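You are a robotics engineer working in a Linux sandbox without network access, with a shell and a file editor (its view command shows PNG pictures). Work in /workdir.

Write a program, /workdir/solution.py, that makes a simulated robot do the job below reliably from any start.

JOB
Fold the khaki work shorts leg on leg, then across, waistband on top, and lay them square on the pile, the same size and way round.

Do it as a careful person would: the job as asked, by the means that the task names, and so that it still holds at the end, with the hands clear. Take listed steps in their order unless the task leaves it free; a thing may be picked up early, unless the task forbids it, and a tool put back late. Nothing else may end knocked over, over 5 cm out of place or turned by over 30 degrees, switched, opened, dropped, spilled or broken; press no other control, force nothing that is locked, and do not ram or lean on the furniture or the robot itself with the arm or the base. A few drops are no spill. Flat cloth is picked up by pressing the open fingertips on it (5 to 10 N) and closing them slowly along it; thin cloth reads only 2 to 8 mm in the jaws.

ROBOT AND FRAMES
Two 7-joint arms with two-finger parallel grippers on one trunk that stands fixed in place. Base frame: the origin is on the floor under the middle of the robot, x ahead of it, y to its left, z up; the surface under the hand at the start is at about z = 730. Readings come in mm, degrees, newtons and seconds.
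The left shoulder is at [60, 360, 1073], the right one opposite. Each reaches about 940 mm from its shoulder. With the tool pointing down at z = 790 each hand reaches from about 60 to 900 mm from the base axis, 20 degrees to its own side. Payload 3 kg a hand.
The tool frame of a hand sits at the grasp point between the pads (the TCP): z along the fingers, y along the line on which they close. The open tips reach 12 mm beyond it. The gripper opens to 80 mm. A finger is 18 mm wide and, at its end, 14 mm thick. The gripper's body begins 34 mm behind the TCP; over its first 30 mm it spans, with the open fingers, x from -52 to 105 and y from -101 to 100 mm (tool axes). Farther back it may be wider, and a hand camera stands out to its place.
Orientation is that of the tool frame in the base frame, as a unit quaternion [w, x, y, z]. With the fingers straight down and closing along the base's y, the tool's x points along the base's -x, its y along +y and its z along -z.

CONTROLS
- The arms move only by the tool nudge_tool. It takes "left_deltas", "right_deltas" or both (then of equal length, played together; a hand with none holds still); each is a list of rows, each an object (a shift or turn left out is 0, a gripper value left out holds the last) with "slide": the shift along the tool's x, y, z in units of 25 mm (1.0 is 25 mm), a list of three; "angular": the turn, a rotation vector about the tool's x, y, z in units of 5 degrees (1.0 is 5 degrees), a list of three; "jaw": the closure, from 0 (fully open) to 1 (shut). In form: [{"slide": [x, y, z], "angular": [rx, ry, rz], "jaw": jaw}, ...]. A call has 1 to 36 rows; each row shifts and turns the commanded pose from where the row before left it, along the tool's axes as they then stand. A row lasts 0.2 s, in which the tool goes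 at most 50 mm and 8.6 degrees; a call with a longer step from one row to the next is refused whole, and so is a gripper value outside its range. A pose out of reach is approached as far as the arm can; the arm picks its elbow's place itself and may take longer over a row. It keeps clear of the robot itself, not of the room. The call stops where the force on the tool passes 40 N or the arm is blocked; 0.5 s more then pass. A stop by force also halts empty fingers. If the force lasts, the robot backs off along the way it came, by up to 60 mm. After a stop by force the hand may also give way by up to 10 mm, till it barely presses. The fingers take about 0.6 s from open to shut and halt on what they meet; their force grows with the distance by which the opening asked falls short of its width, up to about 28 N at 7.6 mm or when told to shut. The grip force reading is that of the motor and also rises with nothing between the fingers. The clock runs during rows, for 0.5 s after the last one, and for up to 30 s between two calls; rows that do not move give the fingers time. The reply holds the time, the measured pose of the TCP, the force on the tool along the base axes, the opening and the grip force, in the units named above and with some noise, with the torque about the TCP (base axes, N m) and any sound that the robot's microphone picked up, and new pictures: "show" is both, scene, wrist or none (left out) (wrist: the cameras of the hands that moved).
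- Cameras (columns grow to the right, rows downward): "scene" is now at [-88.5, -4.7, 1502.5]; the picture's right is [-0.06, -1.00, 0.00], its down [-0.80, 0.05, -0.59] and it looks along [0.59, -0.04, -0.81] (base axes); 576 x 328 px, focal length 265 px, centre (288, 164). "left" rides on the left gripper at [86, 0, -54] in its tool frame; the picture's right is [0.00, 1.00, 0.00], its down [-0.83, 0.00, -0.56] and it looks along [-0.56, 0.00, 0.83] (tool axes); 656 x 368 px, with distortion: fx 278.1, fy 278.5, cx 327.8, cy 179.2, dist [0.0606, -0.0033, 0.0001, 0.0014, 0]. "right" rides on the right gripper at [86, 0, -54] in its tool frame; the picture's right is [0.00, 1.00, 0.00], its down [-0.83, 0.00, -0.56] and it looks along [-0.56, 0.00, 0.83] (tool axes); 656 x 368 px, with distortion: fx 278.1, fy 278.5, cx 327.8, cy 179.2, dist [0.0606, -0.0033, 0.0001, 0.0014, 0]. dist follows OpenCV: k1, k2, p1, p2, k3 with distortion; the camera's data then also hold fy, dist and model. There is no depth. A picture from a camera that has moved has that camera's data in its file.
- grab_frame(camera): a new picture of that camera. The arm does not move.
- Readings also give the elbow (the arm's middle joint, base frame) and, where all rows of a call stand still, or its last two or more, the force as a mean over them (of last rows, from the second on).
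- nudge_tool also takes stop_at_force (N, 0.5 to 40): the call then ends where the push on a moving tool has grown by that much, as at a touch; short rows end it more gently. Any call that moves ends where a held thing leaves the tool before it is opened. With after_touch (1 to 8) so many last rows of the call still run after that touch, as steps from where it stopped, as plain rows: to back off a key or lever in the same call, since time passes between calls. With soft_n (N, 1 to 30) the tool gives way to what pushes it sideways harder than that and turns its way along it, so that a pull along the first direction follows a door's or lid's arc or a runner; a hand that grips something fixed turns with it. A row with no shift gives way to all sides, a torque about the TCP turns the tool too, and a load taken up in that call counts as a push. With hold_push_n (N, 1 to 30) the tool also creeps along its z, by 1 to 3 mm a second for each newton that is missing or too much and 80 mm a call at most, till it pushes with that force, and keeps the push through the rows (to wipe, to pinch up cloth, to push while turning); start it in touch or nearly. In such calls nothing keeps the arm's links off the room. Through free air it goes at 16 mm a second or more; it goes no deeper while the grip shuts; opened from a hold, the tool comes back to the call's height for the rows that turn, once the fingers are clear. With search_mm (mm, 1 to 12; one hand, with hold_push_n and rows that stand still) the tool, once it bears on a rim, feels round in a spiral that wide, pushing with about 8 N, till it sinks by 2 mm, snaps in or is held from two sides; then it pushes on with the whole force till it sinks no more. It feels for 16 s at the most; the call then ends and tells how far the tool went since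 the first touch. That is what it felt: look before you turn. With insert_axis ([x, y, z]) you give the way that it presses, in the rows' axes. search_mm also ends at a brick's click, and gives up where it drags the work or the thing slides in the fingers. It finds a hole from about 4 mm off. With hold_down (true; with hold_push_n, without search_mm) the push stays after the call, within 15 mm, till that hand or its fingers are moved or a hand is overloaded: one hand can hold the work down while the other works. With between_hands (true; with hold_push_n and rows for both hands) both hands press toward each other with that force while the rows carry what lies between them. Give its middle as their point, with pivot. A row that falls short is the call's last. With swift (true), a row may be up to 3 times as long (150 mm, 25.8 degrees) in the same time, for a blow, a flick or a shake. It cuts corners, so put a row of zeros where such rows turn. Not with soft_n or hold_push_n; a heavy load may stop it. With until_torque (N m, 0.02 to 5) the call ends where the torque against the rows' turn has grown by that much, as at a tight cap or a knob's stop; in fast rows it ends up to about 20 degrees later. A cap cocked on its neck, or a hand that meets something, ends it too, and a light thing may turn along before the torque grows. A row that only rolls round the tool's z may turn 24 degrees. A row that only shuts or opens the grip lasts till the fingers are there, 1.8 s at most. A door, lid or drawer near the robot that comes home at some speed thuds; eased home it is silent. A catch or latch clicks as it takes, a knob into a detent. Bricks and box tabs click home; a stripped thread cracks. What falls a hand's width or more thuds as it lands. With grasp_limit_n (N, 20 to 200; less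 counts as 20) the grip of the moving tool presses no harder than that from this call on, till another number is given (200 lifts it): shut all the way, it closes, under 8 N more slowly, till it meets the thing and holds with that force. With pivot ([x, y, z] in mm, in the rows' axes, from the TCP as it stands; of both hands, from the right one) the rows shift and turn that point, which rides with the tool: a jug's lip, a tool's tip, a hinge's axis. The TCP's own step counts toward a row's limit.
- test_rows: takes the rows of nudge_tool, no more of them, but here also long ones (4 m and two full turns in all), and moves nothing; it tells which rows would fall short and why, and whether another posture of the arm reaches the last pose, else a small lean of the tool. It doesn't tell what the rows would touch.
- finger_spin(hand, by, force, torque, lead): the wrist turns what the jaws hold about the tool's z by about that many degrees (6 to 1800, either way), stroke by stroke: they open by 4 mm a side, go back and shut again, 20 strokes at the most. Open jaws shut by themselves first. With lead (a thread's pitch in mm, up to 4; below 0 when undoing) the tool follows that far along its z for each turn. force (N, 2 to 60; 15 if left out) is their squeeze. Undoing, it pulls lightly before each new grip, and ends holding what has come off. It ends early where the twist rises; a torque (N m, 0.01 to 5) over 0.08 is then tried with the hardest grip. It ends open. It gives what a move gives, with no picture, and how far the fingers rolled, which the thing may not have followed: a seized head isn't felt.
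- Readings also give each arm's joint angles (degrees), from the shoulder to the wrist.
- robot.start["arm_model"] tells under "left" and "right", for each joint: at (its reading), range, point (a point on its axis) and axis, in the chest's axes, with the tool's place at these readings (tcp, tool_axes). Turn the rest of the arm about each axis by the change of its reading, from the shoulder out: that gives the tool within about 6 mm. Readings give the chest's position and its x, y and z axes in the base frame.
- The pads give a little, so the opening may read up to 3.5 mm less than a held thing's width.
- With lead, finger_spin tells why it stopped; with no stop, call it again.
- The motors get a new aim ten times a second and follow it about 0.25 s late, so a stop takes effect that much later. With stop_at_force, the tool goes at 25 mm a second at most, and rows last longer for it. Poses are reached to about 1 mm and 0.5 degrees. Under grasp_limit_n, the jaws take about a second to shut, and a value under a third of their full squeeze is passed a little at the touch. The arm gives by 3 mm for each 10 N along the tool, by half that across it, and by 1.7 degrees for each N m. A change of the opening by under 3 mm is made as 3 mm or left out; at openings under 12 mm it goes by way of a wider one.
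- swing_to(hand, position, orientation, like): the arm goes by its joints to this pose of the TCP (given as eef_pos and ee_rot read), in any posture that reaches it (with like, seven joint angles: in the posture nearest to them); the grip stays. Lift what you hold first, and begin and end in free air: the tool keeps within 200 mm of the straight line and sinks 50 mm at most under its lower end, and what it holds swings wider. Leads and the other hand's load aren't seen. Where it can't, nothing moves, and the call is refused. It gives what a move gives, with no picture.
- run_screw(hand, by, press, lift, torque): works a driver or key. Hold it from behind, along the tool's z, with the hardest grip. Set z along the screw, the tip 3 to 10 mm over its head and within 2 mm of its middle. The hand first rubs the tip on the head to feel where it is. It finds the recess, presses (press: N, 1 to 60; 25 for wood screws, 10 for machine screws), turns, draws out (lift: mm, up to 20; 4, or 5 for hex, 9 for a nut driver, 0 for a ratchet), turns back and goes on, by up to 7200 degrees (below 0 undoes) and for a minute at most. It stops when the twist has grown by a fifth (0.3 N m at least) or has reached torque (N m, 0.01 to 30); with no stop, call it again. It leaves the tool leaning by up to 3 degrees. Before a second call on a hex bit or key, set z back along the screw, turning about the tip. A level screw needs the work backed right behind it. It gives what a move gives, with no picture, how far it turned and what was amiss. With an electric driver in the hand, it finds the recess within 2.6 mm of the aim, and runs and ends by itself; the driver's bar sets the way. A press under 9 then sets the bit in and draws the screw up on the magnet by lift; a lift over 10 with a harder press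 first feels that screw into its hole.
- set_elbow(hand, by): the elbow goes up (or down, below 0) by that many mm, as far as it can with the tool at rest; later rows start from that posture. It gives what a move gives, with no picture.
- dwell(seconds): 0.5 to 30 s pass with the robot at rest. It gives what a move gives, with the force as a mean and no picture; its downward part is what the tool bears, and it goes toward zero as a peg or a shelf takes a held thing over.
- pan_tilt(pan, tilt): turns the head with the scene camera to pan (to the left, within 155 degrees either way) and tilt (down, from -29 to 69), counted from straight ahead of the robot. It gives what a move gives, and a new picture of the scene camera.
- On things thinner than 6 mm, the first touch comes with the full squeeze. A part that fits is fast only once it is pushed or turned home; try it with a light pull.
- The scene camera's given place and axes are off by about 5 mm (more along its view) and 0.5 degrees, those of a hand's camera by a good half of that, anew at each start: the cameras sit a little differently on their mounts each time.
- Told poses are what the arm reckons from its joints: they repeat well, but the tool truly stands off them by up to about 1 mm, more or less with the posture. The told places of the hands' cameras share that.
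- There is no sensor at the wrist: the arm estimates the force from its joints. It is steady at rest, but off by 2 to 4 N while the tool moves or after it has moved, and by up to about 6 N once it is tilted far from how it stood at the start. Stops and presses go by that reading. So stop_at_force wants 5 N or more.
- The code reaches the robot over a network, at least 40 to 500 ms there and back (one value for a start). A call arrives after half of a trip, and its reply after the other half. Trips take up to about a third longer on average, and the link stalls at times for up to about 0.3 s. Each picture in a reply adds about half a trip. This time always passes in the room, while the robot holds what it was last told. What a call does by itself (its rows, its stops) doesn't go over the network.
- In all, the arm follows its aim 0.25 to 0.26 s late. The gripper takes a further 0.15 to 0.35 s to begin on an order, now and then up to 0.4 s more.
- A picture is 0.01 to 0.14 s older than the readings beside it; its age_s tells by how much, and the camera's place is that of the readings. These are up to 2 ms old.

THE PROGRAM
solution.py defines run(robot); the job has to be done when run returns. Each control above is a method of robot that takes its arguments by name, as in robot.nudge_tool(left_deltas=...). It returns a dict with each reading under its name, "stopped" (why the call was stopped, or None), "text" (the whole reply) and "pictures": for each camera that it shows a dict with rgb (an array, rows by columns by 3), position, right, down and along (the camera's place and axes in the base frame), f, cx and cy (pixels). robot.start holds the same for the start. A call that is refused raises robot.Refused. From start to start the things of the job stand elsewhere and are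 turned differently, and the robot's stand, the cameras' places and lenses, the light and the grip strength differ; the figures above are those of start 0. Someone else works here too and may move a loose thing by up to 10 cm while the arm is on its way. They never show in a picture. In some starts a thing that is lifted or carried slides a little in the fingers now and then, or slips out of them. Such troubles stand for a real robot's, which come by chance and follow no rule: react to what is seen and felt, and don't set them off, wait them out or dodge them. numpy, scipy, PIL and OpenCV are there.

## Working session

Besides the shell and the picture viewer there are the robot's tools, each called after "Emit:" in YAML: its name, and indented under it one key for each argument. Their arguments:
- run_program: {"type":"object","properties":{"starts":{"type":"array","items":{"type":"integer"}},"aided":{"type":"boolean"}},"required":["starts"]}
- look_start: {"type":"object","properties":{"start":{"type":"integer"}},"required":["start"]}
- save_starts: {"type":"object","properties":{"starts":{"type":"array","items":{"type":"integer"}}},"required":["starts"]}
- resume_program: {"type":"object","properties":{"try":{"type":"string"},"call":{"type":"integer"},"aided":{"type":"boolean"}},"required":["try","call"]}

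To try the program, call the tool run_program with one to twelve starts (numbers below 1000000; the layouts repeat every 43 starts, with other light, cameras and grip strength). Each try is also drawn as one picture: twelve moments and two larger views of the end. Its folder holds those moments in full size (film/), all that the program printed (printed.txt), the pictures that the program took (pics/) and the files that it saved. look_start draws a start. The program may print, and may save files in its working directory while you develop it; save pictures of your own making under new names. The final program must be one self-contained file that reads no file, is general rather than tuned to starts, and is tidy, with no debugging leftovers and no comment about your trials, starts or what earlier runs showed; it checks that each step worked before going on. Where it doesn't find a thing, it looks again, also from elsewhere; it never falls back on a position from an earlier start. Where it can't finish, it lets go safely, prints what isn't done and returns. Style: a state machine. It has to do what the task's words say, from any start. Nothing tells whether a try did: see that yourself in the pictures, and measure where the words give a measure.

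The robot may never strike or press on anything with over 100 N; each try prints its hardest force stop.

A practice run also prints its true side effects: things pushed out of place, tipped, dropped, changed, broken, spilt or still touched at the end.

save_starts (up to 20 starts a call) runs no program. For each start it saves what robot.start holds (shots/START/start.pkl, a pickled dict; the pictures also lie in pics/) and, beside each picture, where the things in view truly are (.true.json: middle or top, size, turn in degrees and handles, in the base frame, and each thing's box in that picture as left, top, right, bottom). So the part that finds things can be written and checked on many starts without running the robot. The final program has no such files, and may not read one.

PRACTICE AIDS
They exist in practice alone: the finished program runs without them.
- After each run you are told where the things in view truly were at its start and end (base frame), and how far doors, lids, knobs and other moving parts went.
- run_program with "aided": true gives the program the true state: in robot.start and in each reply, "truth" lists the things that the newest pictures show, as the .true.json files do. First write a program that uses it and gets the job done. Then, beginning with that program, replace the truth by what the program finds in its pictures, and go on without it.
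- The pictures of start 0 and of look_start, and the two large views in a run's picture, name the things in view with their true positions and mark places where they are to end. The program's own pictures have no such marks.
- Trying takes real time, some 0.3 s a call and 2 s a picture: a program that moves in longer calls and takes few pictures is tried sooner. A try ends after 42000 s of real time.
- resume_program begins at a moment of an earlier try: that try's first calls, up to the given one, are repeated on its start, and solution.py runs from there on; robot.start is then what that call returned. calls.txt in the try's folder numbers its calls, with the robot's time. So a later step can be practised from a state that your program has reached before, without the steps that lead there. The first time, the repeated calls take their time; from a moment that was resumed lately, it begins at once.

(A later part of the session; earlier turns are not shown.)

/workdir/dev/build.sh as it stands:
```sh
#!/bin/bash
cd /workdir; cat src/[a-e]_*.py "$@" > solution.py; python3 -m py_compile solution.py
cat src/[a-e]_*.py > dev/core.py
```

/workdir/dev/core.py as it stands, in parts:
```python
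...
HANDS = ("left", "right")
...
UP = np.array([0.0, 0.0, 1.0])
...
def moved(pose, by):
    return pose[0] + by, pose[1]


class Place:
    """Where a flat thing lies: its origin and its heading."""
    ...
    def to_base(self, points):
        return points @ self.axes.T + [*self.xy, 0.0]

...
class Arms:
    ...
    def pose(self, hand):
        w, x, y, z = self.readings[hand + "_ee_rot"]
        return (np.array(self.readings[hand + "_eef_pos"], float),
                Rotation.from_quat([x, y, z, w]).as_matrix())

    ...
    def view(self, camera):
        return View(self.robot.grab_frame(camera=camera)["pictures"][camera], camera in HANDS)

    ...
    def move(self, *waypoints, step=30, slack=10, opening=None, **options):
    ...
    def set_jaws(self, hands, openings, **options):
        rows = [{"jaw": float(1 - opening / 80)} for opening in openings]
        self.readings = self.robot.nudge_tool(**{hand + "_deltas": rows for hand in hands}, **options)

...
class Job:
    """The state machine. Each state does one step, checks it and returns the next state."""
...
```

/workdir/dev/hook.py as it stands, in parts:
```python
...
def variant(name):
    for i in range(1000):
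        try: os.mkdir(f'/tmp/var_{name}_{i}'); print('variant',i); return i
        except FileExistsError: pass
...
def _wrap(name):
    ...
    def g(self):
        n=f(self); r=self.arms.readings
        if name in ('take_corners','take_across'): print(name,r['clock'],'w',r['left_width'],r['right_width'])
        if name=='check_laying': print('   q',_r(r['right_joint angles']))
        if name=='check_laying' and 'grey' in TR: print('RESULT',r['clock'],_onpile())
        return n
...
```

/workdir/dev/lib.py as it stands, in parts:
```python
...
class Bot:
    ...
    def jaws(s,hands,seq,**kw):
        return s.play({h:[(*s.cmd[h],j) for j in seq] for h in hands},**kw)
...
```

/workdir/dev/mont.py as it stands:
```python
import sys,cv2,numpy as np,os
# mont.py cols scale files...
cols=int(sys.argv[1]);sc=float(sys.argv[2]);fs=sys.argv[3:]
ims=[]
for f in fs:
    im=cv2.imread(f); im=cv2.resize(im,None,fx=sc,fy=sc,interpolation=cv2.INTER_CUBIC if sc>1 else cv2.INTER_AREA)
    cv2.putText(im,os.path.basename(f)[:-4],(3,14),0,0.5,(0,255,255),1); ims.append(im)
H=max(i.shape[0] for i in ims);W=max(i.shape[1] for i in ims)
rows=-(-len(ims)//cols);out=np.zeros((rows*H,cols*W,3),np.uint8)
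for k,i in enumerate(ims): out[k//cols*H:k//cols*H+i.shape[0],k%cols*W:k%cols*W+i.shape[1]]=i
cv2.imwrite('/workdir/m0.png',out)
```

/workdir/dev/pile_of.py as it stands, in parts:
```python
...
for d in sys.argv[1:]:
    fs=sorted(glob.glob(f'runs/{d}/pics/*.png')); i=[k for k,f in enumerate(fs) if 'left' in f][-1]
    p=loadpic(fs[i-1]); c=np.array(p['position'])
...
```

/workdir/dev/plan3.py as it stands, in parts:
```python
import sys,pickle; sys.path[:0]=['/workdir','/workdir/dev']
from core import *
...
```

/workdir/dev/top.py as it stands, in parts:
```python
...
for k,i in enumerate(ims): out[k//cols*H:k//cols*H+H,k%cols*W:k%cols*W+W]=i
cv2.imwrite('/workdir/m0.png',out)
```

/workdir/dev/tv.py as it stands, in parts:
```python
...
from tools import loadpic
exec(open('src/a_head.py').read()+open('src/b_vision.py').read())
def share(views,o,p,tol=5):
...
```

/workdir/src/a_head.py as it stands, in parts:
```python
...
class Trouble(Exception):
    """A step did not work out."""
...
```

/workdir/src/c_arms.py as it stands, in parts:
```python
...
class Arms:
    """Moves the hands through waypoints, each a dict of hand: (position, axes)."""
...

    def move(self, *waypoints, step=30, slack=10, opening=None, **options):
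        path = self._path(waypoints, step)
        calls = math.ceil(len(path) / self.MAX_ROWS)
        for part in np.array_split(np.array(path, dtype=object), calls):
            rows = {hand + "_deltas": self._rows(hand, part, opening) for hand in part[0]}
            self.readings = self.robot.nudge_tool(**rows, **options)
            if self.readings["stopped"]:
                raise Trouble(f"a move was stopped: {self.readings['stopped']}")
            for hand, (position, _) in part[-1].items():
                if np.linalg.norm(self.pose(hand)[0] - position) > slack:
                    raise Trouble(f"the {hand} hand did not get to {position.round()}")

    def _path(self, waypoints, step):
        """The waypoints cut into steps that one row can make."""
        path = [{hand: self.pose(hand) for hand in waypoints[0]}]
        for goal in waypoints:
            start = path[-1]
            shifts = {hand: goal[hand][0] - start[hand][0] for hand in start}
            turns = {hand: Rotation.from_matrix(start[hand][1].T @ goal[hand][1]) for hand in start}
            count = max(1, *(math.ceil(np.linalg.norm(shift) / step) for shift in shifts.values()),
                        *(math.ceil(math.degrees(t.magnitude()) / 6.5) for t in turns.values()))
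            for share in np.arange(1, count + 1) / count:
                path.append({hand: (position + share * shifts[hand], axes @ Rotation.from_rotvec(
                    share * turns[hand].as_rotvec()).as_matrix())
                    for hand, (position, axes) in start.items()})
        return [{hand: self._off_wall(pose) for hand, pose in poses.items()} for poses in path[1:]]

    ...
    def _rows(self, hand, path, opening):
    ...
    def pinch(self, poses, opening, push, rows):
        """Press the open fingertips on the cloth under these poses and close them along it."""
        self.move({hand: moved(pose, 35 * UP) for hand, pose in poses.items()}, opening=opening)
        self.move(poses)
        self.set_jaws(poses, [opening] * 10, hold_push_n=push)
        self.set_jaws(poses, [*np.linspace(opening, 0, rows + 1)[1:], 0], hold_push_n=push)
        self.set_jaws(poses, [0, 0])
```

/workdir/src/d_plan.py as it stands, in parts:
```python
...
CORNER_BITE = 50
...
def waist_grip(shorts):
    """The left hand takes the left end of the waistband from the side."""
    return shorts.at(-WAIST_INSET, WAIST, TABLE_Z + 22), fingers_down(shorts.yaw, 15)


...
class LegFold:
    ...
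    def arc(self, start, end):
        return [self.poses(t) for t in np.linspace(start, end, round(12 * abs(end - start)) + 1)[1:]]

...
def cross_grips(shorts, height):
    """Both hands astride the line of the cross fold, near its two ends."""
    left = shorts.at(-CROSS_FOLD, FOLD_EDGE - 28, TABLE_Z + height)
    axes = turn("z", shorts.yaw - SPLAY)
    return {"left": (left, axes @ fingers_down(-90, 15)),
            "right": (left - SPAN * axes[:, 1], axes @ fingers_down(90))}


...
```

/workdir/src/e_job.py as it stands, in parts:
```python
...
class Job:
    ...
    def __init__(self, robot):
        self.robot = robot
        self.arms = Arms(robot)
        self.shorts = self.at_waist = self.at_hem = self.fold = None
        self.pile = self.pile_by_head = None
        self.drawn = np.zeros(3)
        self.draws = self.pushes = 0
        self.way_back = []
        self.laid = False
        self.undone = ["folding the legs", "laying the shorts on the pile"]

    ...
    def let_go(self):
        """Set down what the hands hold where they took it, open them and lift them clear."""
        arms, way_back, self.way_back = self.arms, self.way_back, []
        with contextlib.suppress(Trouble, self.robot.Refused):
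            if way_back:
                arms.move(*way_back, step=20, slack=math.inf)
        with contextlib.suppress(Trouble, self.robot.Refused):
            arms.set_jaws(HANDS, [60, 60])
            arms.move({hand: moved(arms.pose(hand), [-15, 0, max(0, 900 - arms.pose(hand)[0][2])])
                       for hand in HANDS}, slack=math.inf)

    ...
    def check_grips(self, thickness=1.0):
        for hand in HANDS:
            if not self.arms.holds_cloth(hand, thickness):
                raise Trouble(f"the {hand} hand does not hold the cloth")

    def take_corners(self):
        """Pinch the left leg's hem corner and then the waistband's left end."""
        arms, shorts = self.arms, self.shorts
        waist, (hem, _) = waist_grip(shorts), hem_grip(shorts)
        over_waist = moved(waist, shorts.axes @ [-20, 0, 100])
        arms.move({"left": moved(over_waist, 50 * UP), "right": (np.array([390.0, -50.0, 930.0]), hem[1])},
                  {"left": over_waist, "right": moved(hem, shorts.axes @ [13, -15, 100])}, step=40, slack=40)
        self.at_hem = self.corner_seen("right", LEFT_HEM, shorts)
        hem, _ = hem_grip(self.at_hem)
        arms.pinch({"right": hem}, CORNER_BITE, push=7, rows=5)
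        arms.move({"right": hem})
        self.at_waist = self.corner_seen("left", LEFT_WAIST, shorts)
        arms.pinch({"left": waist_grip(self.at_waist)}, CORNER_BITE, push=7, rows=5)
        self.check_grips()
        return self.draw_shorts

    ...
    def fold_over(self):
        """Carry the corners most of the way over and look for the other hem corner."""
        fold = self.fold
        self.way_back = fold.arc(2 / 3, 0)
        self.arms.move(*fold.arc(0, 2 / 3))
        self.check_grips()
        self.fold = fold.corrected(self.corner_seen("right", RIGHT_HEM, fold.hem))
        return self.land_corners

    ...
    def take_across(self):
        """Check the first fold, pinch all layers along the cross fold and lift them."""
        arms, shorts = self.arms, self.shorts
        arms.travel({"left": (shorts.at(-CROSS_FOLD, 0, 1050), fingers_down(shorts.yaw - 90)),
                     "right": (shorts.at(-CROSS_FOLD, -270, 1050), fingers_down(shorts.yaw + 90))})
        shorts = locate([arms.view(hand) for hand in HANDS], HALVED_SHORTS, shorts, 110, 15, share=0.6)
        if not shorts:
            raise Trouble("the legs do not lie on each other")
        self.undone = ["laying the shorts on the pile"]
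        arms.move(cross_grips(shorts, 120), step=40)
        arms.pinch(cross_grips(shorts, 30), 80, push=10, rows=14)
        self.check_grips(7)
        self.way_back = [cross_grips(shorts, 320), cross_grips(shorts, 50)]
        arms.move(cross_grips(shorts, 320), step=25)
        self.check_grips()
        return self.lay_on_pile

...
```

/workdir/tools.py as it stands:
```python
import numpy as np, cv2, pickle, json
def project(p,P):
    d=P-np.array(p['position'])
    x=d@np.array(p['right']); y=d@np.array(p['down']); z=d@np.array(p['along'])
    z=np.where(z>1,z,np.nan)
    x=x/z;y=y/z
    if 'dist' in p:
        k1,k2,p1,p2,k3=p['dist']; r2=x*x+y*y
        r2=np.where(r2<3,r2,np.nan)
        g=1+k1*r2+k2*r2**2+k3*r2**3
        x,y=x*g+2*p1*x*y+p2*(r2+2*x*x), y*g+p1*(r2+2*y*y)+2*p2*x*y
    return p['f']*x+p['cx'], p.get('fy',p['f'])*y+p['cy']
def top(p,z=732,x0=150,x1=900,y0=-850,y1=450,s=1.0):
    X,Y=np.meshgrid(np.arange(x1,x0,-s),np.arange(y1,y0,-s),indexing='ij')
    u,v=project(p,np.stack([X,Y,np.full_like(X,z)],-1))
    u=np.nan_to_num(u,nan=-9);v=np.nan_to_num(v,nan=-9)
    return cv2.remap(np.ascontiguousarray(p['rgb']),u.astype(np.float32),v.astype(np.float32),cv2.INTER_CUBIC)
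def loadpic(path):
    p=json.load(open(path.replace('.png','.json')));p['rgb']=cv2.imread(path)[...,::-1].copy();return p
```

Emit:
resume_program:
  try: "045_start0"
  call: 17
  aided: true

```text
start 0: the program ran to its end; ended at 47 s after 9 calls; force stops 0; side effects: work shorts is still touched; picture: runs/050_start0/film.png
truly, at the start (base frame, mm): khaki work shorts middle [533.0, -30.0, 733.0], its own corners (two of the hem, then the upper outer ends) [[279.0, 274.0, 737.0], [312.0, -359.0, 736.0], [785.0, -215.0, 737.0], [764.0, 177.0, 741.0]], the middle of its top edge [775.0, -17.0, 732.0], 100% lying open; folded grey shorts middle [455.0, -535.0, 754.0], turned -89.0 degrees; folded blue shorts middle [447.0, -537.0, 738.0], turned -92.0 degrees
truly, at the end (base frame, mm): khaki work shorts middle [526.0, -7.0, 734.0], its own corners (two of the hem, then the upper outer ends) [[284.0, 268.0, 770.0], [319.0, -347.0, 734.0], [784.0, -180.0, 736.0], [743.0, 197.0, 769.0]], the middle of its top edge [766.0, 14.0, 732.0], 100% lying open
variant 1
   start 38.9 w 8.8 2.8 f 6.6 12.6 z 747.1 7.1
   up4 39.9 w 8.3 2.8 f 4.4 12.9 z 748.0 1.8
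   up4 40.9 w 8.2 2.8 f 5.0 12.1 z 751.2 0.1
   up4 41.8 w 8.2 2.8 f 4.7 13.3 z 755.9 -0.3
   up4 42.8 w 8.2 2.8 f 4.0 12.5 z 759.0 -0.8
   up4 43.7 w 8.2 2.8 f 4.6 13.0 z 763.6 -0.6
   up4 44.8 w 6.8 2.8 f 0.5 12.5 z 767.3 -1.1
   up4 45.7 w 2.9 2.8 f 26.3 12.8 z 771.7 0.2
   up4 46.7 w 2.9 2.8 f 26.3 12.9 z 775.2 -0.4
```

Emit:
resume_program:
  try: "045_start0"
  call: 17
  aided: true

```text
start 0: the program ran to its end; ended at 48 s after 9 calls; force stops 0; side effects: work shorts is still touched; picture: runs/051_start0/film.png
truly, at the start (base frame, mm): khaki work shorts middle [533.0, -30.0, 733.0], its own corners (two of the hem, then the upper outer ends) [[279.0, 274.0, 737.0], [312.0, -359.0, 736.0], [785.0, -215.0, 737.0], [764.0, 177.0, 741.0]], the middle of its top edge [775.0, -17.0, 732.0], 100% lying open; folded grey shorts middle [455.0, -535.0, 754.0], turned -89.0 degrees; folded blue shorts middle [447.0, -537.0, 738.0], turned -92.0 degrees
truly, at the end (base frame, mm): khaki work shorts middle [526.0, -7.0, 735.0], its own corners (two of the hem, then the upper outer ends) [[284.0, 267.0, 770.0], [319.0, -347.0, 734.0], [784.0, -180.0, 736.0], [744.0, 198.0, 769.0]], the middle of its top edge [766.0, 14.0, 732.0], 100% lying open
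variant 2
   start 38.9 w 8.8 2.8 f 6.6 12.6 z 747.1 7.1
   up4 shut 39.9 w 8.3 2.8 f 4.4 12.9 z 748.0 2.0
   up4 shut 40.9 w 8.2 2.8 f 5.0 12.1 z 750.9 -0.2
   up4 shut 41.8 w 8.2 2.8 f 4.7 13.3 z 755.5 0.6
   up4 shut 42.8 w 8.2 2.8 f 4.0 12.5 z 759.1 -0.8
   up4 shut 43.7 w 8.2 2.8 f 4.6 13.0 z 763.6 -0.5
   up4 shut 44.7 w 8.2 2.8 f 4.5 12.5 z 767.5 -1.1
   up4 shut 46.3 w 2.9 2.8 f 26.2 12.8 z 771.7 -0.7
   up4 shut 47.3 w 2.9 2.8 f 26.2 12.9 z 775.6 -2.0
```

Emit:
resume_program:
  try: "045_start0"
  call: 17
  aided: true

```text
start 0: the program ran to its end; ended at 57 s after 8 calls; force stops 0; side effects: work shorts is still touched; picture: runs/052_start0/film.png
truly, at the start (base frame, mm): khaki work shorts middle [533.0, -30.0, 733.0], its own corners (two of the hem, then the upper outer ends) [[279.0, 274.0, 737.0], [312.0, -359.0, 736.0], [785.0, -215.0, 737.0], [764.0, 177.0, 741.0]], the middle of its top edge [775.0, -17.0, 732.0], 100% lying open; folded grey shorts middle [455.0, -535.0, 754.0], turned -89.0 degrees; folded blue shorts middle [447.0, -537.0, 738.0], turned -92.0 degrees
truly, at the end (base frame, mm): khaki work shorts middle [526.0, -6.0, 734.0], its own corners (two of the hem, then the upper outer ends) [[284.0, 267.0, 768.0], [321.0, -346.0, 735.0], [784.0, -178.0, 736.0], [745.0, 196.0, 769.0]], the middle of its top edge [766.0, 14.0, 732.0], 100% lying open
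variant 3
   start 38.9 w 8.8 2.8 f 6.6 12.6 z 747.1 7.1
   14 45.2 w 14.2 2.8 f 0.0 13.0 z 747.5 2.1
   0 51.1 w 7.4 2.8 f 8.0 13.0 z 747.5 2.5
   up6 52.1 w 7.2 2.8 f 7.3 13.1 z 749.0 0.3
   up6 53.6 w 3.0 2.8 f 28.0 12.7 z 755.1 -0.8
   up6 54.5 w 3.0 2.8 f 28.0 12.5 z 761.4 -0.6
   up6 55.5 w 3.0 2.8 f 28.5 13.1 z 767.6 -0.5
   up6 56.4 w 3.0 2.8 f 27.9 13.5 z 772.6 0.3
```

```bash
cd /workdir; cat > dev/grip2.py <<'E'
def grip_run(self):
    i=variant('grip2'); arms=self.arms; H=['left']
    def show(t):
        r=arms.readings; print('  ',t,r['clock'],'w',r['left_width'],'f',r['left_finger_force'],'z',r['left_eef_pos'][2],r['left_force'][2], r['stopped'])
    seq,opt=[([40,30,20,0,0],dict(grasp_limit_n=25)),([0,0],dict(grasp_limit_n=25)),([38,26,14,0,0],{}),([0,0],{}),([40,30,20,0,0],dict(grasp_limit_n=60))][i]
    print(seq,opt)
    arms.set_jaws(H,seq,hold_push_n=7,**opt); show('shut')
    arms.set_jaws(H,[0,0]); show('again')
    for k in range(3):
        try: arms.move({h:moved(arms.pose(h),10*UP) for h in HANDS},step=2)
        except Trouble as t: print(t)
        show('up10')
    arms.view('left')
Job.run=grip_run
E
dev/build.sh dev/hook.py dev/grip2.py; rm -rf /tmp/var_grip2_*
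```

```text
(no output)
```

Emit:
resume_program:
  try: "045_start0"
  call: 15

```text
start 0: the program ran to its end; ended at 40 s after 6 calls; force stops 0; side effects: work shorts is still touched; picture: runs/053_start0/film.png
truly, at the start (base frame, mm): khaki work shorts middle [533.0, -30.0, 733.0], its own corners (two of the hem, then the upper outer ends) [[279.0, 274.0, 737.0], [312.0, -359.0, 736.0], [785.0, -215.0, 737.0], [764.0, 177.0, 741.0]], the middle of its top edge [775.0, -17.0, 732.0], 100% lying open; folded grey shorts middle [455.0, -535.0, 754.0], turned -89.0 degrees; folded blue shorts middle [447.0, -537.0, 738.0], turned -92.0 degrees
truly, at the end (base frame, mm): khaki work shorts middle [528.0, -3.0, 735.0], its own corners (two of the hem, then the upper outer ends) [[284.0, 268.0, 769.0], [325.0, -345.0, 736.0], [787.0, -172.0, 736.0], [746.0, 197.0, 767.0]], the middle of its top edge [767.0, 18.0, 732.0], 100% lying open
variant 0
[40, 30, 20, 0, 0] {'grasp_limit_n': 25}
   shut 33.2 w 3.9 f 28.4 z 747.6 7.1 None
   again 34.4 w 3.9 f 28.4 z 747.6 7.2 None
   up10 36.1 w 3.1 f 26.7 z 753.3 0.8 None
   up10 37.9 w 3.0 f 26.2 z 763.2 -1.1 None
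   up10 39.6 w 3.0 f 26.5 z 772.3 -1.0 None
```

Emit:
resume_program:
  try: "045_start0"
  call: 15

```text
start 0: the program ran to its end; ended at 40 s after 6 calls; force stops 0; side effects: work shorts is still touched; picture: runs/054_start0/film.png
truly, at the start (base frame, mm): khaki work shorts middle [533.0, -30.0, 733.0], its own corners (two of the hem, then the upper outer ends) [[279.0, 274.0, 737.0], [312.0, -359.0, 736.0], [785.0, -215.0, 737.0], [764.0, 177.0, 741.0]], the middle of its top edge [775.0, -17.0, 732.0], 100% lying open; folded grey shorts middle [455.0, -535.0, 754.0], turned -89.0 degrees; folded blue shorts middle [447.0, -537.0, 738.0], turned -92.0 degrees
truly, at the end (base frame, mm): khaki work shorts middle [527.0, -4.0, 735.0], its own corners (two of the hem, then the upper outer ends) [[284.0, 268.0, 769.0], [325.0, -345.0, 736.0], [786.0, -172.0, 736.0], [746.0, 197.0, 768.0]], the middle of its top edge [767.0, 17.0, 732.0], 100% lying open
variant 1
[0, 0] {'grasp_limit_n': 25}
   shut 33.0 w 3.8 f 28.4 z 747.6 7.0 None
   again 34.1 w 3.8 f 28.4 z 747.6 7.0 None
   up10 35.9 w 3.1 f 28.2 z 753.6 -0.2 None
   up10 37.7 w 3.0 f 27.4 z 762.7 -0.6 None
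   up10 39.5 w 3.0 f 28.0 z 773.4 0.1 None
```

Emit:
resume_program:
  try: "045_start0"
  call: 15

```text
start 0: the program ran to its end; ended at 45 s after 6 calls; force stops 0; side effects: work shorts is still touched; picture: runs/055_start0/film.png
truly, at the start (base frame, mm): khaki work shorts middle [533.0, -30.0, 733.0], its own corners (two of the hem, then the upper outer ends) [[279.0, 274.0, 737.0], [312.0, -359.0, 736.0], [785.0, -215.0, 737.0], [764.0, 177.0, 741.0]], the middle of its top edge [775.0, -17.0, 732.0], 100% lying open; folded grey shorts middle [455.0, -535.0, 754.0], turned -89.0 degrees; folded blue shorts middle [447.0, -537.0, 738.0], turned -92.0 degrees
truly, at the end (base frame, mm): khaki work shorts middle [526.0, -7.0, 734.0], its own corners (two of the hem, then the upper outer ends) [[285.0, 268.0, 768.0], [320.0, -347.0, 735.0], [784.0, -179.0, 736.0], [746.0, 197.0, 769.0]], the middle of its top edge [766.0, 14.0, 732.0], 100% lying open
variant 2
[38, 26, 14, 0, 0] {}
   shut 37.6 w 7.2 f 11.0 z 747.4 7.2 None
   again 38.7 w 7.2 f 11.0 z 747.4 7.3 None
   up10 40.5 w 4.6 f 3.4 z 753.7 -0.7 None
   up10 42.3 w 4.5 f 3.1 z 763.5 -1.0 None
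   up10 44.0 w 4.5 f 3.3 z 773.4 -0.7 None
```

Emit:
resume_program:
  try: "045_start0"
  call: 15

```text
start 0: the program ran to its end; ended at 39 s after 6 calls; force stops 0; side effects: work shorts is still touched; picture: runs/056_start0/film.png
truly, at the start (base frame, mm): khaki work shorts middle [533.0, -30.0, 733.0], its own corners (two of the hem, then the upper outer ends) [[279.0, 274.0, 737.0], [312.0, -359.0, 736.0], [785.0, -215.0, 737.0], [764.0, 177.0, 741.0]], the middle of its top edge [775.0, -17.0, 732.0], 100% lying open; folded grey shorts middle [455.0, -535.0, 754.0], turned -89.0 degrees; folded blue shorts middle [447.0, -537.0, 738.0], turned -92.0 degrees
truly, at the end (base frame, mm): khaki work shorts middle [528.0, -4.0, 734.0], its own corners (two of the hem, then the upper outer ends) [[284.0, 267.0, 768.0], [325.0, -345.0, 735.0], [787.0, -172.0, 736.0], [746.0, 197.0, 768.0]], the middle of its top edge [767.0, 17.0, 732.0], 100% lying open
variant 3
[0, 0] {}
   shut 32.2 w 3.8 f 27.6 z 747.4 6.6 None
   again 33.4 w 3.8 f 28.4 z 747.4 6.8 None
   up10 35.1 w 3.1 f 27.4 z 753.8 -1.3 None
   up10 36.9 w 3.0 f 28.1 z 762.8 -1.4 None
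   up10 38.6 w 3.0 f 28.3 z 773.0 -1.2 None
```

Emit:
resume_program:
  try: "045_start0"
  call: 15

```text
start 0: the program ran to its end; ended at 40 s after 6 calls; force stops 0; side effects: work shorts is still touched; picture: runs/057_start0/film.png
truly, at the start (base frame, mm): khaki work shorts middle [533.0, -30.0, 733.0], its own corners (two of the hem, then the upper outer ends) [[279.0, 274.0, 737.0], [312.0, -359.0, 736.0], [785.0, -215.0, 737.0], [764.0, 177.0, 741.0]], the middle of its top edge [775.0, -17.0, 732.0], 100% lying open; folded grey shorts middle [455.0, -535.0, 754.0], turned -89.0 degrees; folded blue shorts middle [447.0, -537.0, 738.0], turned -92.0 degrees
truly, at the end (base frame, mm): khaki work shorts middle [526.0, -7.0, 735.0], its own corners (two of the hem, then the upper outer ends) [[284.0, 268.0, 769.0], [320.0, -347.0, 735.0], [784.0, -179.0, 736.0], [745.0, 196.0, 769.0]], the middle of its top edge [766.0, 14.0, 732.0], 100% lying open
variant 4
[40, 30, 20, 0, 0] {'grasp_limit_n': 60}
   shut 33.2 w 6.5 f 16.7 z 747.3 6.6 None
   again 34.4 w 6.5 f 16.7 z 747.3 6.7 None
   up10 36.1 w 6.1 f 15.2 z 752.8 0.0 None
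   up10 37.9 w 6.0 f 14.9 z 762.4 -0.6 None
   up10 39.6 w 3.6 f 8.2 z 773.0 -1.0 None
```

```bash
cd /workdir; cat > dev/ontop.py <<'E'
import sys,glob,re; sys.path[:0]=['/workdir','/workdir/dev']
from tools import *
from core import Place,np,math
# the picture of check_laying, seen from above in the pile's frame
ims=[]
for d in sys.argv[1:]:
    t=open(f'runs/{d}/printed.txt').read(); m=re.findall(r'pile \[\s*(\S+)\s+(\S+)\s*\] (\S+)',t)
    if not m: continue
    x,y,yaw=map(float,m[-1]); P=Place((x,y),yaw)
    fs=sorted(glob.glob(f'runs/{d}/pics/*.png')); i=[k for k,f in enumerate(fs) if 'scene' in f][-1]
    f=[f for f in fs[i:] if 'right' in f][0]; p=loadpic(f)
    A,N=np.meshgrid(np.arange(200,-200,-1.),np.arange(210,-210,-1.),indexing='ij')
    u,v=project(p,P.to_base(np.stack([A,N,np.full_like(A,772)],-1)))
    im=cv2.remap(p['rgb'],np.nan_to_num(u).astype(np.float32),np.nan_to_num(v).astype(np.float32),cv2.INTER_CUBIC)[...,::-1]
    im=(255*(im/255.)**0.7).astype(np.uint8).copy()
    for a in (139,-139):
        for n in range(-158,159,12): cv2.circle(im,(210-n,200-a),0,(255,255,255),1)
    for n in (158,-158):
        for a in range(-139,140,12): cv2.circle(im,(210-n,200-a),0,(255,255,255),1)
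    cv2.putText(im,d,(3,14),0,0.45,(0,255,255),1); ims.append(im)
cols=3 if len(ims)<=6 else 4; H,W=ims[0].shape[:2];rows=-(-len(ims)//cols);out=np.zeros((rows*H,cols*W,3),np.uint8)
for k,i in enumerate(ims): out[k//cols*H:k//cols*H+H,k%cols*W:k%cols*W+W]=i
cv2.imwrite('/workdir/m0.png',out)
E
python3 dev/ontop.py 045_start{14,17,3,8,11}
```

```text
(no output)
```

View /workdir/m0.png

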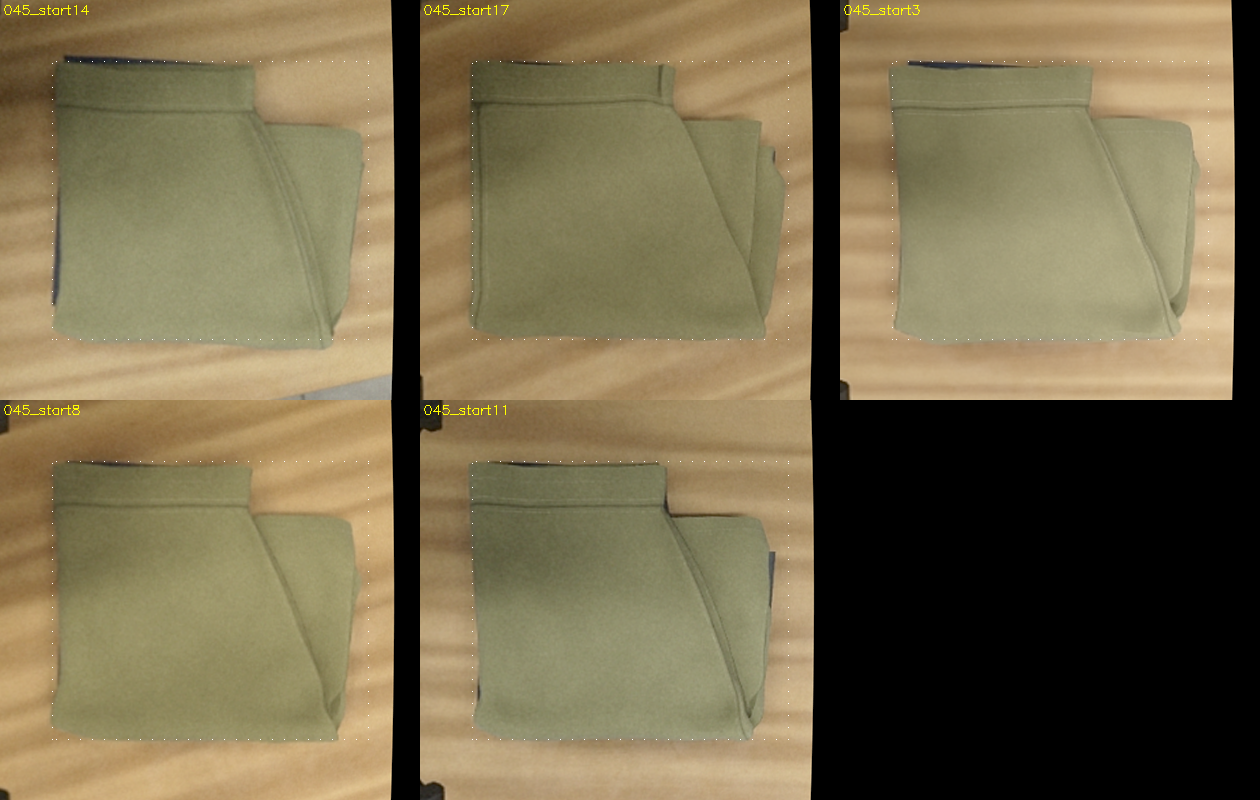

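```bash
cd /workdir; ls runs/045_start17/pics/*.png | xargs -n1 basename | tr '\n' ' '; f=($(ls runs/045_start17/pics/*.png | tail -n +6)); python3 dev/mont.py 3 0.8 ${f[0]} ${f[1]} ${f[2]} $(ls runs/045_start17/pics/*left.png | tail -1) $(ls runs/045_start17/film/* | sed -n 4,5p)
```

```text
000_left.png 000_right.png 000_scene.png 002_right.png 003_scene.png 006_right.png 015_left.png 026_right.png 035_right.png 044_right.png 046_right.png 048_scene.png 050_left.png 051_right.png 061_scene.png 073_right.png 080_right.png 
```

View /workdir/m0.png

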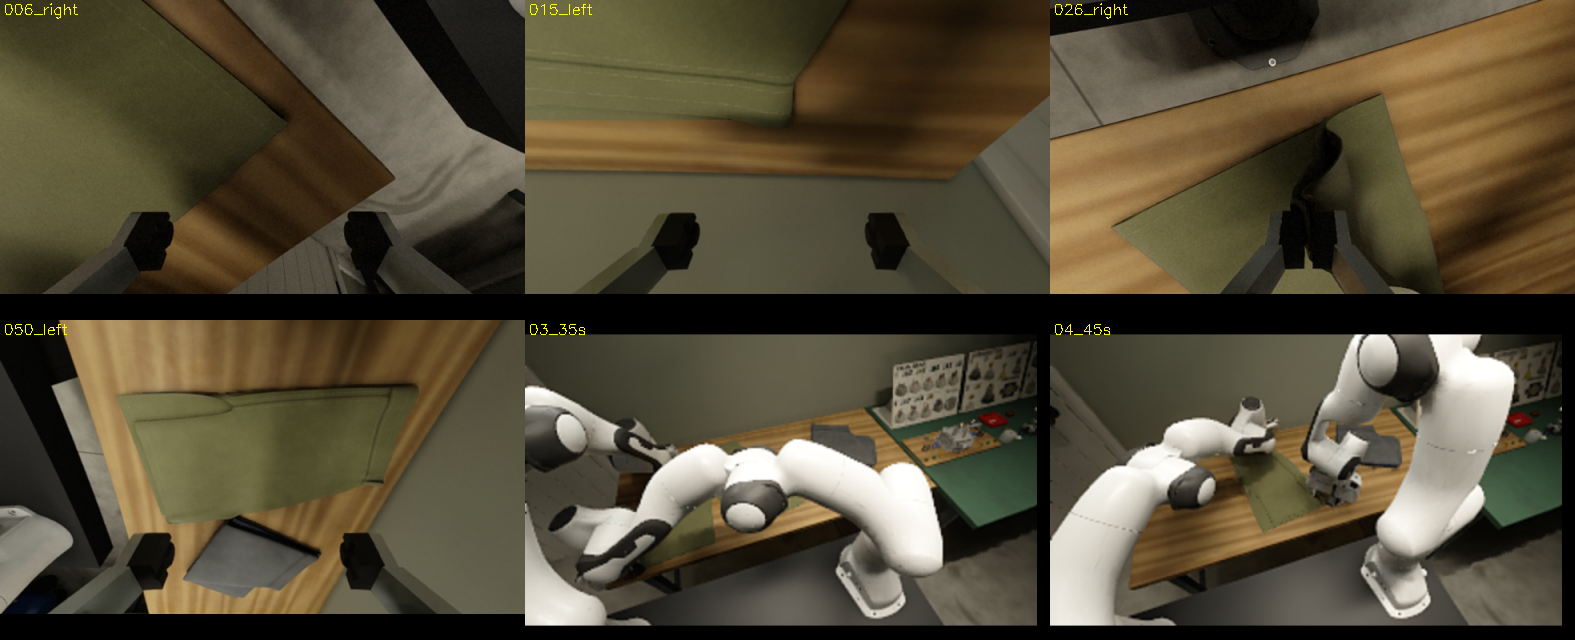

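```bash
cd /workdir; python3 - <<'E'
def sub(f,a,b):
    s=open(f).read(); assert s.count(a)==1,(f,a,s.count(a)); open(f,'w').write(s.replace(a,b))
A,B,C,D,E='src/a_head.py','src/b_vision.py','src/c_arms.py','src/d_plan.py','src/e_job.py'
s=open(C).read()
i=s.index('    def move(self'); j=s.index('    def _path')
s=s[:i]+'''    def move(self, *waypoints, step=30, slack=10, opening=None):
        path = self._path(waypoints, step)
        while path:
            part = path[:math.ceil(len(path) / math.ceil(len(path) / self.MAX_ROWS))]
            rows = {hand + "_deltas": self._rows(hand, part, opening) for hand in part[0]}
            self.readings = self.robot.nudge_tool(**rows)
            stopped = self.readings["stopped"]
            if stopped and "held thing" in stopped and all(map(self.holds_cloth, part[0])):
                # A bunch of cloth has only settled in the jaws.
                path = path[self._nearest(part) + 1:]
                continue
            if stopped:
                raise Trouble(f"a move was stopped: {stopped}")
            for hand, (position, _) in part[-1].items():
                if np.linalg.norm(self.pose(hand)[0] - position) > slack:
                    raise Trouble(f"the {hand} hand did not get to {position.round()}")
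            path = path[len(part):]

    def retrace(self, waypoints):
        """Go back through those of the waypoints that the hands have passed."""
        for poses in waypoints[self._nearest(waypoints)::-1]:
            with contextlib.suppress(Trouble):
                self.move(poses, step=15)

    def _nearest(self, waypoints):
        return int(np.argmin([sum(np.linalg.norm(self.pose(hand)[0] - position)
                                  for hand, (position, _) in poses.items()) for poses in waypoints]))

'''+s[j:]
open(C,'w').write(s)
sub(C,'''        self.set_jaws(poses, [*np.linspace(opening, 0, rows + 1)[1:], 0], hold_push_n=push)
''','''        self.set_jaws(poses, [*np.linspace(opening, 20, rows + 1)[1:], 0, 0],
                      hold_push_n=push, grasp_limit_n=25)
''')
sub(E,'''        arms, way_back, self.way_back = self.arms, self.way_back, []
        with contextlib.suppress(Trouble, self.robot.Refused):
            if way_back:
                arms.move(*way_back, step=20, slack=math.inf)
''','''        arms, way_here, self.way_here = self.arms, self.way_here, []
        with contextlib.suppress(self.robot.Refused):
            if way_here:
                arms.retrace(way_here)
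''')
sub(E,'self.way_back = fold.arc(2 / 3, 0)','self.way_here = [fold.poses(0), *fold.arc(0, 1)]')
sub(E,'''        self.way_back = [cross_grips(shorts, 320), cross_grips(shorts, 50)]
        arms.move(cross_grips(shorts, 320), step=25)
''','''        arms.move(cross_grips(shorts, 45), step=3)
        self.check_grips(4)
        self.way_here = [cross_grips(shorts, 45), cross_grips(shorts, 320)]
        arms.move(cross_grips(shorts, 320), step=25)
''')
sub(E,'''        self.check_grips(7)
''','')
s=open(E).read().replace('way_back','way_here').replace('push=7, rows=5','push=7, rows=3').replace('push=10, rows=14','push=10, rows=12'); open(E,'w').write(s)
sub(E,'''        arms.pinch({"left": waist_grip(self.at_waist)}, CORNER_BITE, push=7, rows=3)
''','''        waist = waist_grip(self.at_waist)
        arms.pinch({"left": waist}, CORNER_BITE, push=7, rows=3)
        arms.move({"left": moved(waist, 6 * UP), "right": moved(hem, 8 * UP)}, step=2)
''')
sub('dev/hook.py',"print(name,r['clock'],'w',r['left_width'],r['right_width'])","print(name,r['clock'],'w',r['left_width'],r['right_width'],'f',r['left_finger_force'],r['right_finger_force'])")
open('dev/hook.py','a').write('''_pinch=Arms.pinch
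def pinch(self,poses,*a,**k):
    _pinch(self,poses,*a,**k); r=self.readings
    if len(poses)==2: print('   shut',r['left_width'],r['right_width'],'f',r['left_finger_force'],r['right_finger_force'])
Arms.pinch=pinch
''')
E
dev/build.sh dev/hook.py
```

```text
(no output)
```

Emit:
run_program:
  starts: [0,17,44,47,50,55]
  aided: true

```text
start 0: the program ran to its end; ended at 108 s after 51 calls; force stops 0; side effects: none; picture: runs/058_start0/film.png
truly, at the start (base frame, mm): khaki work shorts middle [533.0, -30.0, 733.0], its own corners (two of the hem, then the upper outer ends) [[279.0, 274.0, 737.0], [312.0, -359.0, 736.0], [785.0, -215.0, 737.0], [764.0, 177.0, 741.0]], the middle of its top edge [775.0, -17.0, 732.0], 100% lying open; folded grey shorts middle [455.0, -535.0, 754.0], turned -89.0 degrees; folded blue shorts middle [447.0, -537.0, 738.0], turned -92.0 degrees
truly, at the end (base frame, mm): khaki work shorts middle [438.0, -519.0, 772.0], its own corners (two of the hem, then the upper outer ends) [[492.0, -673.0, 765.0], [528.0, -676.0, 758.0], [591.0, -560.0, 766.0], [585.0, -571.0, 779.0]], the middle of its top edge [582.0, -378.0, 781.0], 32% lying open; folded grey shorts middle [455.0, -535.0, 754.0], turned -89.0 degrees; folded blue shorts middle [447.0, -537.0, 738.0], turned -92.0 degrees
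take_corners 30.4 w 3.1 2.5 f 25.1 27.9
   drag [ 0. 70.]
   RIGHT_HEM (766, 99) 9.4 sh 0.88 err (2, -4) moved (34, -18)
   HALVED_SHORTS (770, 87) 7.5 sh 0.98 TRUE yaw 7.9 at (768, 90) wl-wr (4, -4, 15) hl-hr (15, 5, 9) neck (3, -11, 742) top 765
   shut 11.4 8.1 f 21.0 21.9
take_across 77.0 w 10.2 7.7 f 28.0 22.9
   wall 850.0 pile [ 450.2 -534. ] 0.6 skew 15 drawn (0, 0)
   ! 93.8 ['left hand out of reach, approached as far as the arm can: row 3 (row 3: the arm would meet the other arm; short by 27.0 mm and 0.0 degrees)']
   ! 95.2 ['left hand out of reach, approached as far as the arm can: row 1 (row 1: the arm would meet the other arm; short by 11.0 mm and 1.0 degrees)']
   SWING 99.6 left (-34, -9, 28, 127, 5, 62, -9)
   SWING 103.8 right (13, -30, -18, 142, -36, 70, -79)
   q (13, -30, -18, 142, -36, 70, -79)
RESULT 103.8 a -128..136 n -142..157 size 299x264 top 802 C [(-128, 139, 784), (-124, -131, 795), (71, -142, 758), (130, 157, 771)] hl,hr,wr,wl [(35, -139, 765), (71, -142, 758), (136, -27, 766), (129, -38, 779)] neck (130, 155, 781)
Done.

start 17: the program ran to its end; ended at 137 s after 64 calls; force stops 0; side effects: none; picture: runs/058_start17/film.png
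truly, at the start (base frame, mm): khaki work shorts middle [533.0, 20.0, 733.0], its own corners (two of the hem, then the upper outer ends) [[279.0, 324.0, 737.0], [312.0, -309.0, 736.0], [785.0, -165.0, 737.0], [763.0, 227.0, 741.0]], the middle of its top edge [775.0, 33.0, 732.0], 100% lying open; folded grey shorts middle [588.0, -574.0, 754.0], turned -112.0 degrees; folded blue shorts middle [594.0, -559.0, 738.0], turned -115.0 degrees
truly, at the end (base frame, mm): khaki work shorts middle [582.0, -549.0, 771.0], its own corners (two of the hem, then the upper outer ends) [[598.0, -719.0, 766.0], [617.0, -730.0, 769.0], [718.0, -629.0, 766.0], [696.0, -643.0, 782.0]], the middle of its top edge [757.0, -468.0, 785.0], 32% lying open; folded grey shorts middle [590.0, -572.0, 754.0], turned -109.0 degrees; folded blue shorts middle [593.0, -560.0, 738.0], turned -112.0 degrees
take_corners 31.9 w 4.3 2.7 f 19.8 20.1
   drag [ 0. 35.]
   RIGHT_HEM (772, 108) 8.5 sh 0.88 err (2, -3) moved (33, -16)
   HALVED_SHORTS (777, 93) 6.5 sh 0.97 TRUE yaw 7.9 at (773, 106) wl-wr (-8, -15, 17) hl-hr (3, 7, 11) neck (-1, -24, 754) top 756
   shut 9.2 11.7 f 20.0 18.2
take_across 97.3 w 8.4 6.5 f 17.8 29.3
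   wall 852.0 pile [ 570.1 -455.5] -20.5 skew 30 drawn (-20, 118)
   q (-114, -3, 116, 111, -21, 79, -61)
RESULT 119.5 a -126..140 n -142..162 size 304x266 top 795 C [(-126, -132, 779), (76, -142, 769), (126, 162, 768), (-118, 154, 786)] hl,hr,wr,wl [(55, -136, 766), (76, -142, 769), (140, -14, 766), (124, -34, 782)] neck (126, 152, 785)
   FULL_PILE (589, -572) -17.2 sh 0.82 err (-1, 0) 1.8
Done.

start 44: the program ran to its end; ended at 111 s after 50 calls; force stops 0; side effects: none; picture: runs/058_start44/film.png
truly, at the start (base frame, mm): khaki work shorts middle [537.0, 79.0, 733.0], its own corners (two of the hem, then the upper outer ends) [[258.0, 360.0, 736.0], [345.0, -268.0, 736.0], [804.0, -84.0, 737.0], [749.0, 305.0, 741.0]], the middle of its top edge [777.0, 112.0, 732.0], 100% lying open
truly, at the end (base frame, mm): khaki work shorts middle [455.0, -542.0, 771.0], its own corners (two of the hem, then the upper outer ends) [[513.0, -703.0, 763.0], [537.0, -711.0, 774.0], [613.0, -582.0, 765.0], [597.0, -596.0, 784.0]], the middle of its top edge [598.0, -403.0, 786.0], 31% lying open; folded grey shorts middle [472.0, -564.0, 754.0], turned -90.0 degrees; folded blue shorts middle [464.0, -565.0, 738.0], turned -93.0 degrees
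take_corners 33.8 w 3.0 3.3 f 24.5 25.7
   drag [0. 0.]
   RIGHT_HEM (764, 156) 11.3 sh 1.00 err (2, 5) moved (11, 6)
   HALVED_SHORTS (766, 137) 9.6 sh 0.98 TRUE yaw 10.6 at (765, 145) wl-wr (-4, -8, 14) hl-hr (9, 17, 19) neck (1, -13, 747) top 757
   shut 7.3 9.6 f 30.7 22.7
take_across 79.3 w 7.3 8.6 f 30.4 24.1
   wall 850.0 pile [ 471.3 -559.8] -0.3 skew 15 drawn (0, 0)
   ! 96.4 ['left hand out of reach, approached as far as the arm can: row 2 (row 2: the arm would meet the other arm; short by 10.0 mm and 0.0 degrees)']
   ! 98.4 ['left hand out of reach, approached as far as the arm can: row 2 (row 2: the arm would meet the other arm; short by 11.0 mm and 1.0 degrees)']
   SWING 102.5 left (-34, -10, 28, 127, 5, 61, -9)
   SWING 106.9 right (12, -25, -20, 138, -36, 67, -81)
   q (12, -25, -20, 138, -36, 67, -81)
RESULT 106.9 a -139..141 n -147..165 size 312x280 top 798 C [(-127, 149, 783), (-139, -120, 781), (65, -147, 774), (127, 165, 776)] hl,hr,wr,wl [(41, -139, 763), (65, -147, 774), (141, -18, 765), (125, -32, 784)] neck (126, 161, 786)
Done.

start 47: the program ran to its end; ended at 116 s after 49 calls; force stops 0; side effects: none; picture: runs/058_start47/film.png
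truly, at the start (base frame, mm): khaki work shorts middle [533.0, -30.0, 733.0], its own corners (two of the hem, then the upper outer ends) [[279.0, 274.0, 737.0], [312.0, -359.0, 736.0], [785.0, -215.0, 737.0], [763.0, 177.0, 741.0]], the middle of its top edge [775.0, -17.0, 732.0], 100% lying open; folded grey shorts middle [560.0, -548.0, 754.0], turned -91.0 degrees; folded blue shorts middle [552.0, -548.0, 738.0], turned -93.0 degrees
truly, at the end (base frame, mm): khaki work shorts middle [531.0, -529.0, 772.0], its own corners (two of the hem, then the upper outer ends) [[584.0, -695.0, 764.0], [613.0, -708.0, 772.0], [682.0, -571.0, 765.0], [683.0, -578.0, 780.0]], the middle of its top edge [678.0, -383.0, 776.0], 31% lying open; folded grey shorts middle [560.0, -548.0, 754.0], turned -91.0 degrees; folded blue shorts middle [552.0, -548.0, 738.0], turned -93.0 degrees
take_corners 39.4 w 2.9 2.6 f 29.3 29.2
   drag [ 0. 65.]
   RIGHT_HEM (763, 93) 8.7 sh 0.84 err (-1, -1) moved (27, -12)
   HALVED_SHORTS (770, 86) 7.8 sh 0.99 TRUE yaw 7.8 at (765, 83) wl-wr (8, 5, 15) hl-hr (11, 8, 11) neck (4, -7, 740) top 756
   shut 9.0 11.0 f 24.1 20.9
take_across 88.9 w 7.5 8.8 f 23.6 28.7
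   wall 848.0 pile [ 557.6 -546.6] -1.1 skew 25 drawn (0, 0)
   q (-136, 14, 133, 124, -38, 69, -77)
RESULT 111.5 a -132..124 n -159..167 size 326x256 top 809 C [(-121, 149, 799), (-132, -137, 773), (56, -159, 772), (115, 167, 776)] hl,hr,wr,wl [(27, -147, 764), (56, -159, 772), (122, -21, 765), (124, -28, 780)] neck (115, 167, 776)
Done.

start 50: the program ran to its end; ended at 99 s after 49 calls; force stops 0; side effects: none; picture: runs/058_start50/film.png
truly, at the start (base frame, mm): khaki work shorts middle [533.0, 20.0, 733.0], its own corners (two of the hem, then the upper outer ends) [[279.0, 324.0, 737.0], [312.0, -309.0, 736.0], [785.0, -165.0, 737.0], [763.0, 227.0, 741.0]], the middle of its top edge [775.0, 33.0, 732.0], 100% lying open; folded grey shorts middle [563.0, -534.0, 754.0], turned -94.0 degrees; folded blue shorts middle [554.0, -530.0, 738.0], turned -96.0 degrees
truly, at the end (base frame, mm): khaki work shorts middle [550.0, -518.0, 771.0], its own corners (two of the hem, then the upper outer ends) [[615.0, -684.0, 762.0], [629.0, -703.0, 773.0], [687.0, -558.0, 764.0], [683.0, -571.0, 778.0]], the middle of its top edge [691.0, -383.0, 783.0], 30% lying open; folded grey shorts middle [563.0, -534.0, 754.0], turned -94.0 degrees; folded blue shorts middle [554.0, -530.0, 738.0], turned -96.0 degrees
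take_corners 29.8 w 2.9 2.6 f 32.7 22.9
   drag [ 0. 20.]
   RIGHT_HEM (764, 85) 7.8 sh 0.89 err (2, -7) moved (21, -19)
   HALVED_SHORTS (770, 82) 6.5 sh 0.98 TRUE yaw 7.1 at (764, 86) wl-wr (-5, 0, 17) hl-hr (6, 3, 10) neck (1, -13, 749) top 758
   shut 10.0 9.5 f 22.6 24.1
take_across 74.1 w 8.8 9.4 f 23.4 23.5
   wall 850.0 pile [ 564.5 -535.1] -3.6 skew 25 drawn (0, 0)
   q (-135, 11, 133, 122, -36, 70, -75)
RESULT 95.9 a -125..125 n -164..165 size 329x250 top 799 C [(-125, -132, 770), (78, -164, 773), (117, 165, 774), (-121, 147, 794)] hl,hr,wr,wl [(62, -146, 762), (78, -164, 773), (125, -15, 764), (122, -29, 778)] neck (117, 160, 783)
Done.

start 55: the program ran to its end; ended at 106 s after 49 calls; force stops 0; side effects: none; picture: runs/058_start55/film.png
truly, at the start (base frame, mm): khaki work shorts middle [533.0, 20.0, 733.0], its own corners (two of the hem, then the upper outer ends) [[279.0, 324.0, 737.0], [312.0, -309.0, 736.0], [785.0, -165.0, 737.0], [763.0, 227.0, 741.0]], the middle of its top edge [775.0, 33.0, 732.0], 100% lying open
truly, at the end (base frame, mm): khaki work shorts middle [468.0, -524.0, 772.0], its own corners (two of the hem, then the upper outer ends) [[489.0, -651.0, 763.0], [512.0, -679.0, 763.0], [603.0, -606.0, 768.0], [596.0, -601.0, 785.0]], the middle of its top edge [637.0, -418.0, 777.0], 30% lying open; folded grey shorts middle [480.0, -546.0, 754.0], turned -101.0 degrees; folded blue shorts middle [478.0, -537.0, 738.0], turned -104.0 degrees
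take_corners 31.1 w 4.2 2.6 f 28.3 25.0
   drag [ 0. 30.]
   RIGHT_HEM (762, 109) 8.2 sh 0.95 err (-2, 2) moved (22, -3)
   HALVED_SHORTS (769, 93) 7.0 sh 0.96 TRUE yaw 7.3 at (767, 99) wl-wr (0, 0, 20) hl-hr (6, 13, 14) neck (2, -11, 742) top 761
   shut 10.8 9.4 f 22.3 22.2
take_across 78.1 w 7.7 8.8 f 24.1 23.3
   wall 846.0 pile [ 481.7 -548.1] -11.7 skew 25 drawn (0, 0)
   q (82, 73, -114, 131, 43, 80, -132)
RESULT 101.0 a -135..132 n -132..156 size 288x267 top 797 C [(-135, -114, 781), (67, -132, 771), (130, 156, 777), (-118, 153, 773)] hl,hr,wr,wl [(29, -101, 763), (57, -124, 763), (132, -35, 768), (124, -32, 785)] neck (130, 156, 777)
Done.
```

```bash
cd /workdir; python3 dev/ontop.py 058_start{0,17,44,47,50,55}
```

```text
(no output)
```

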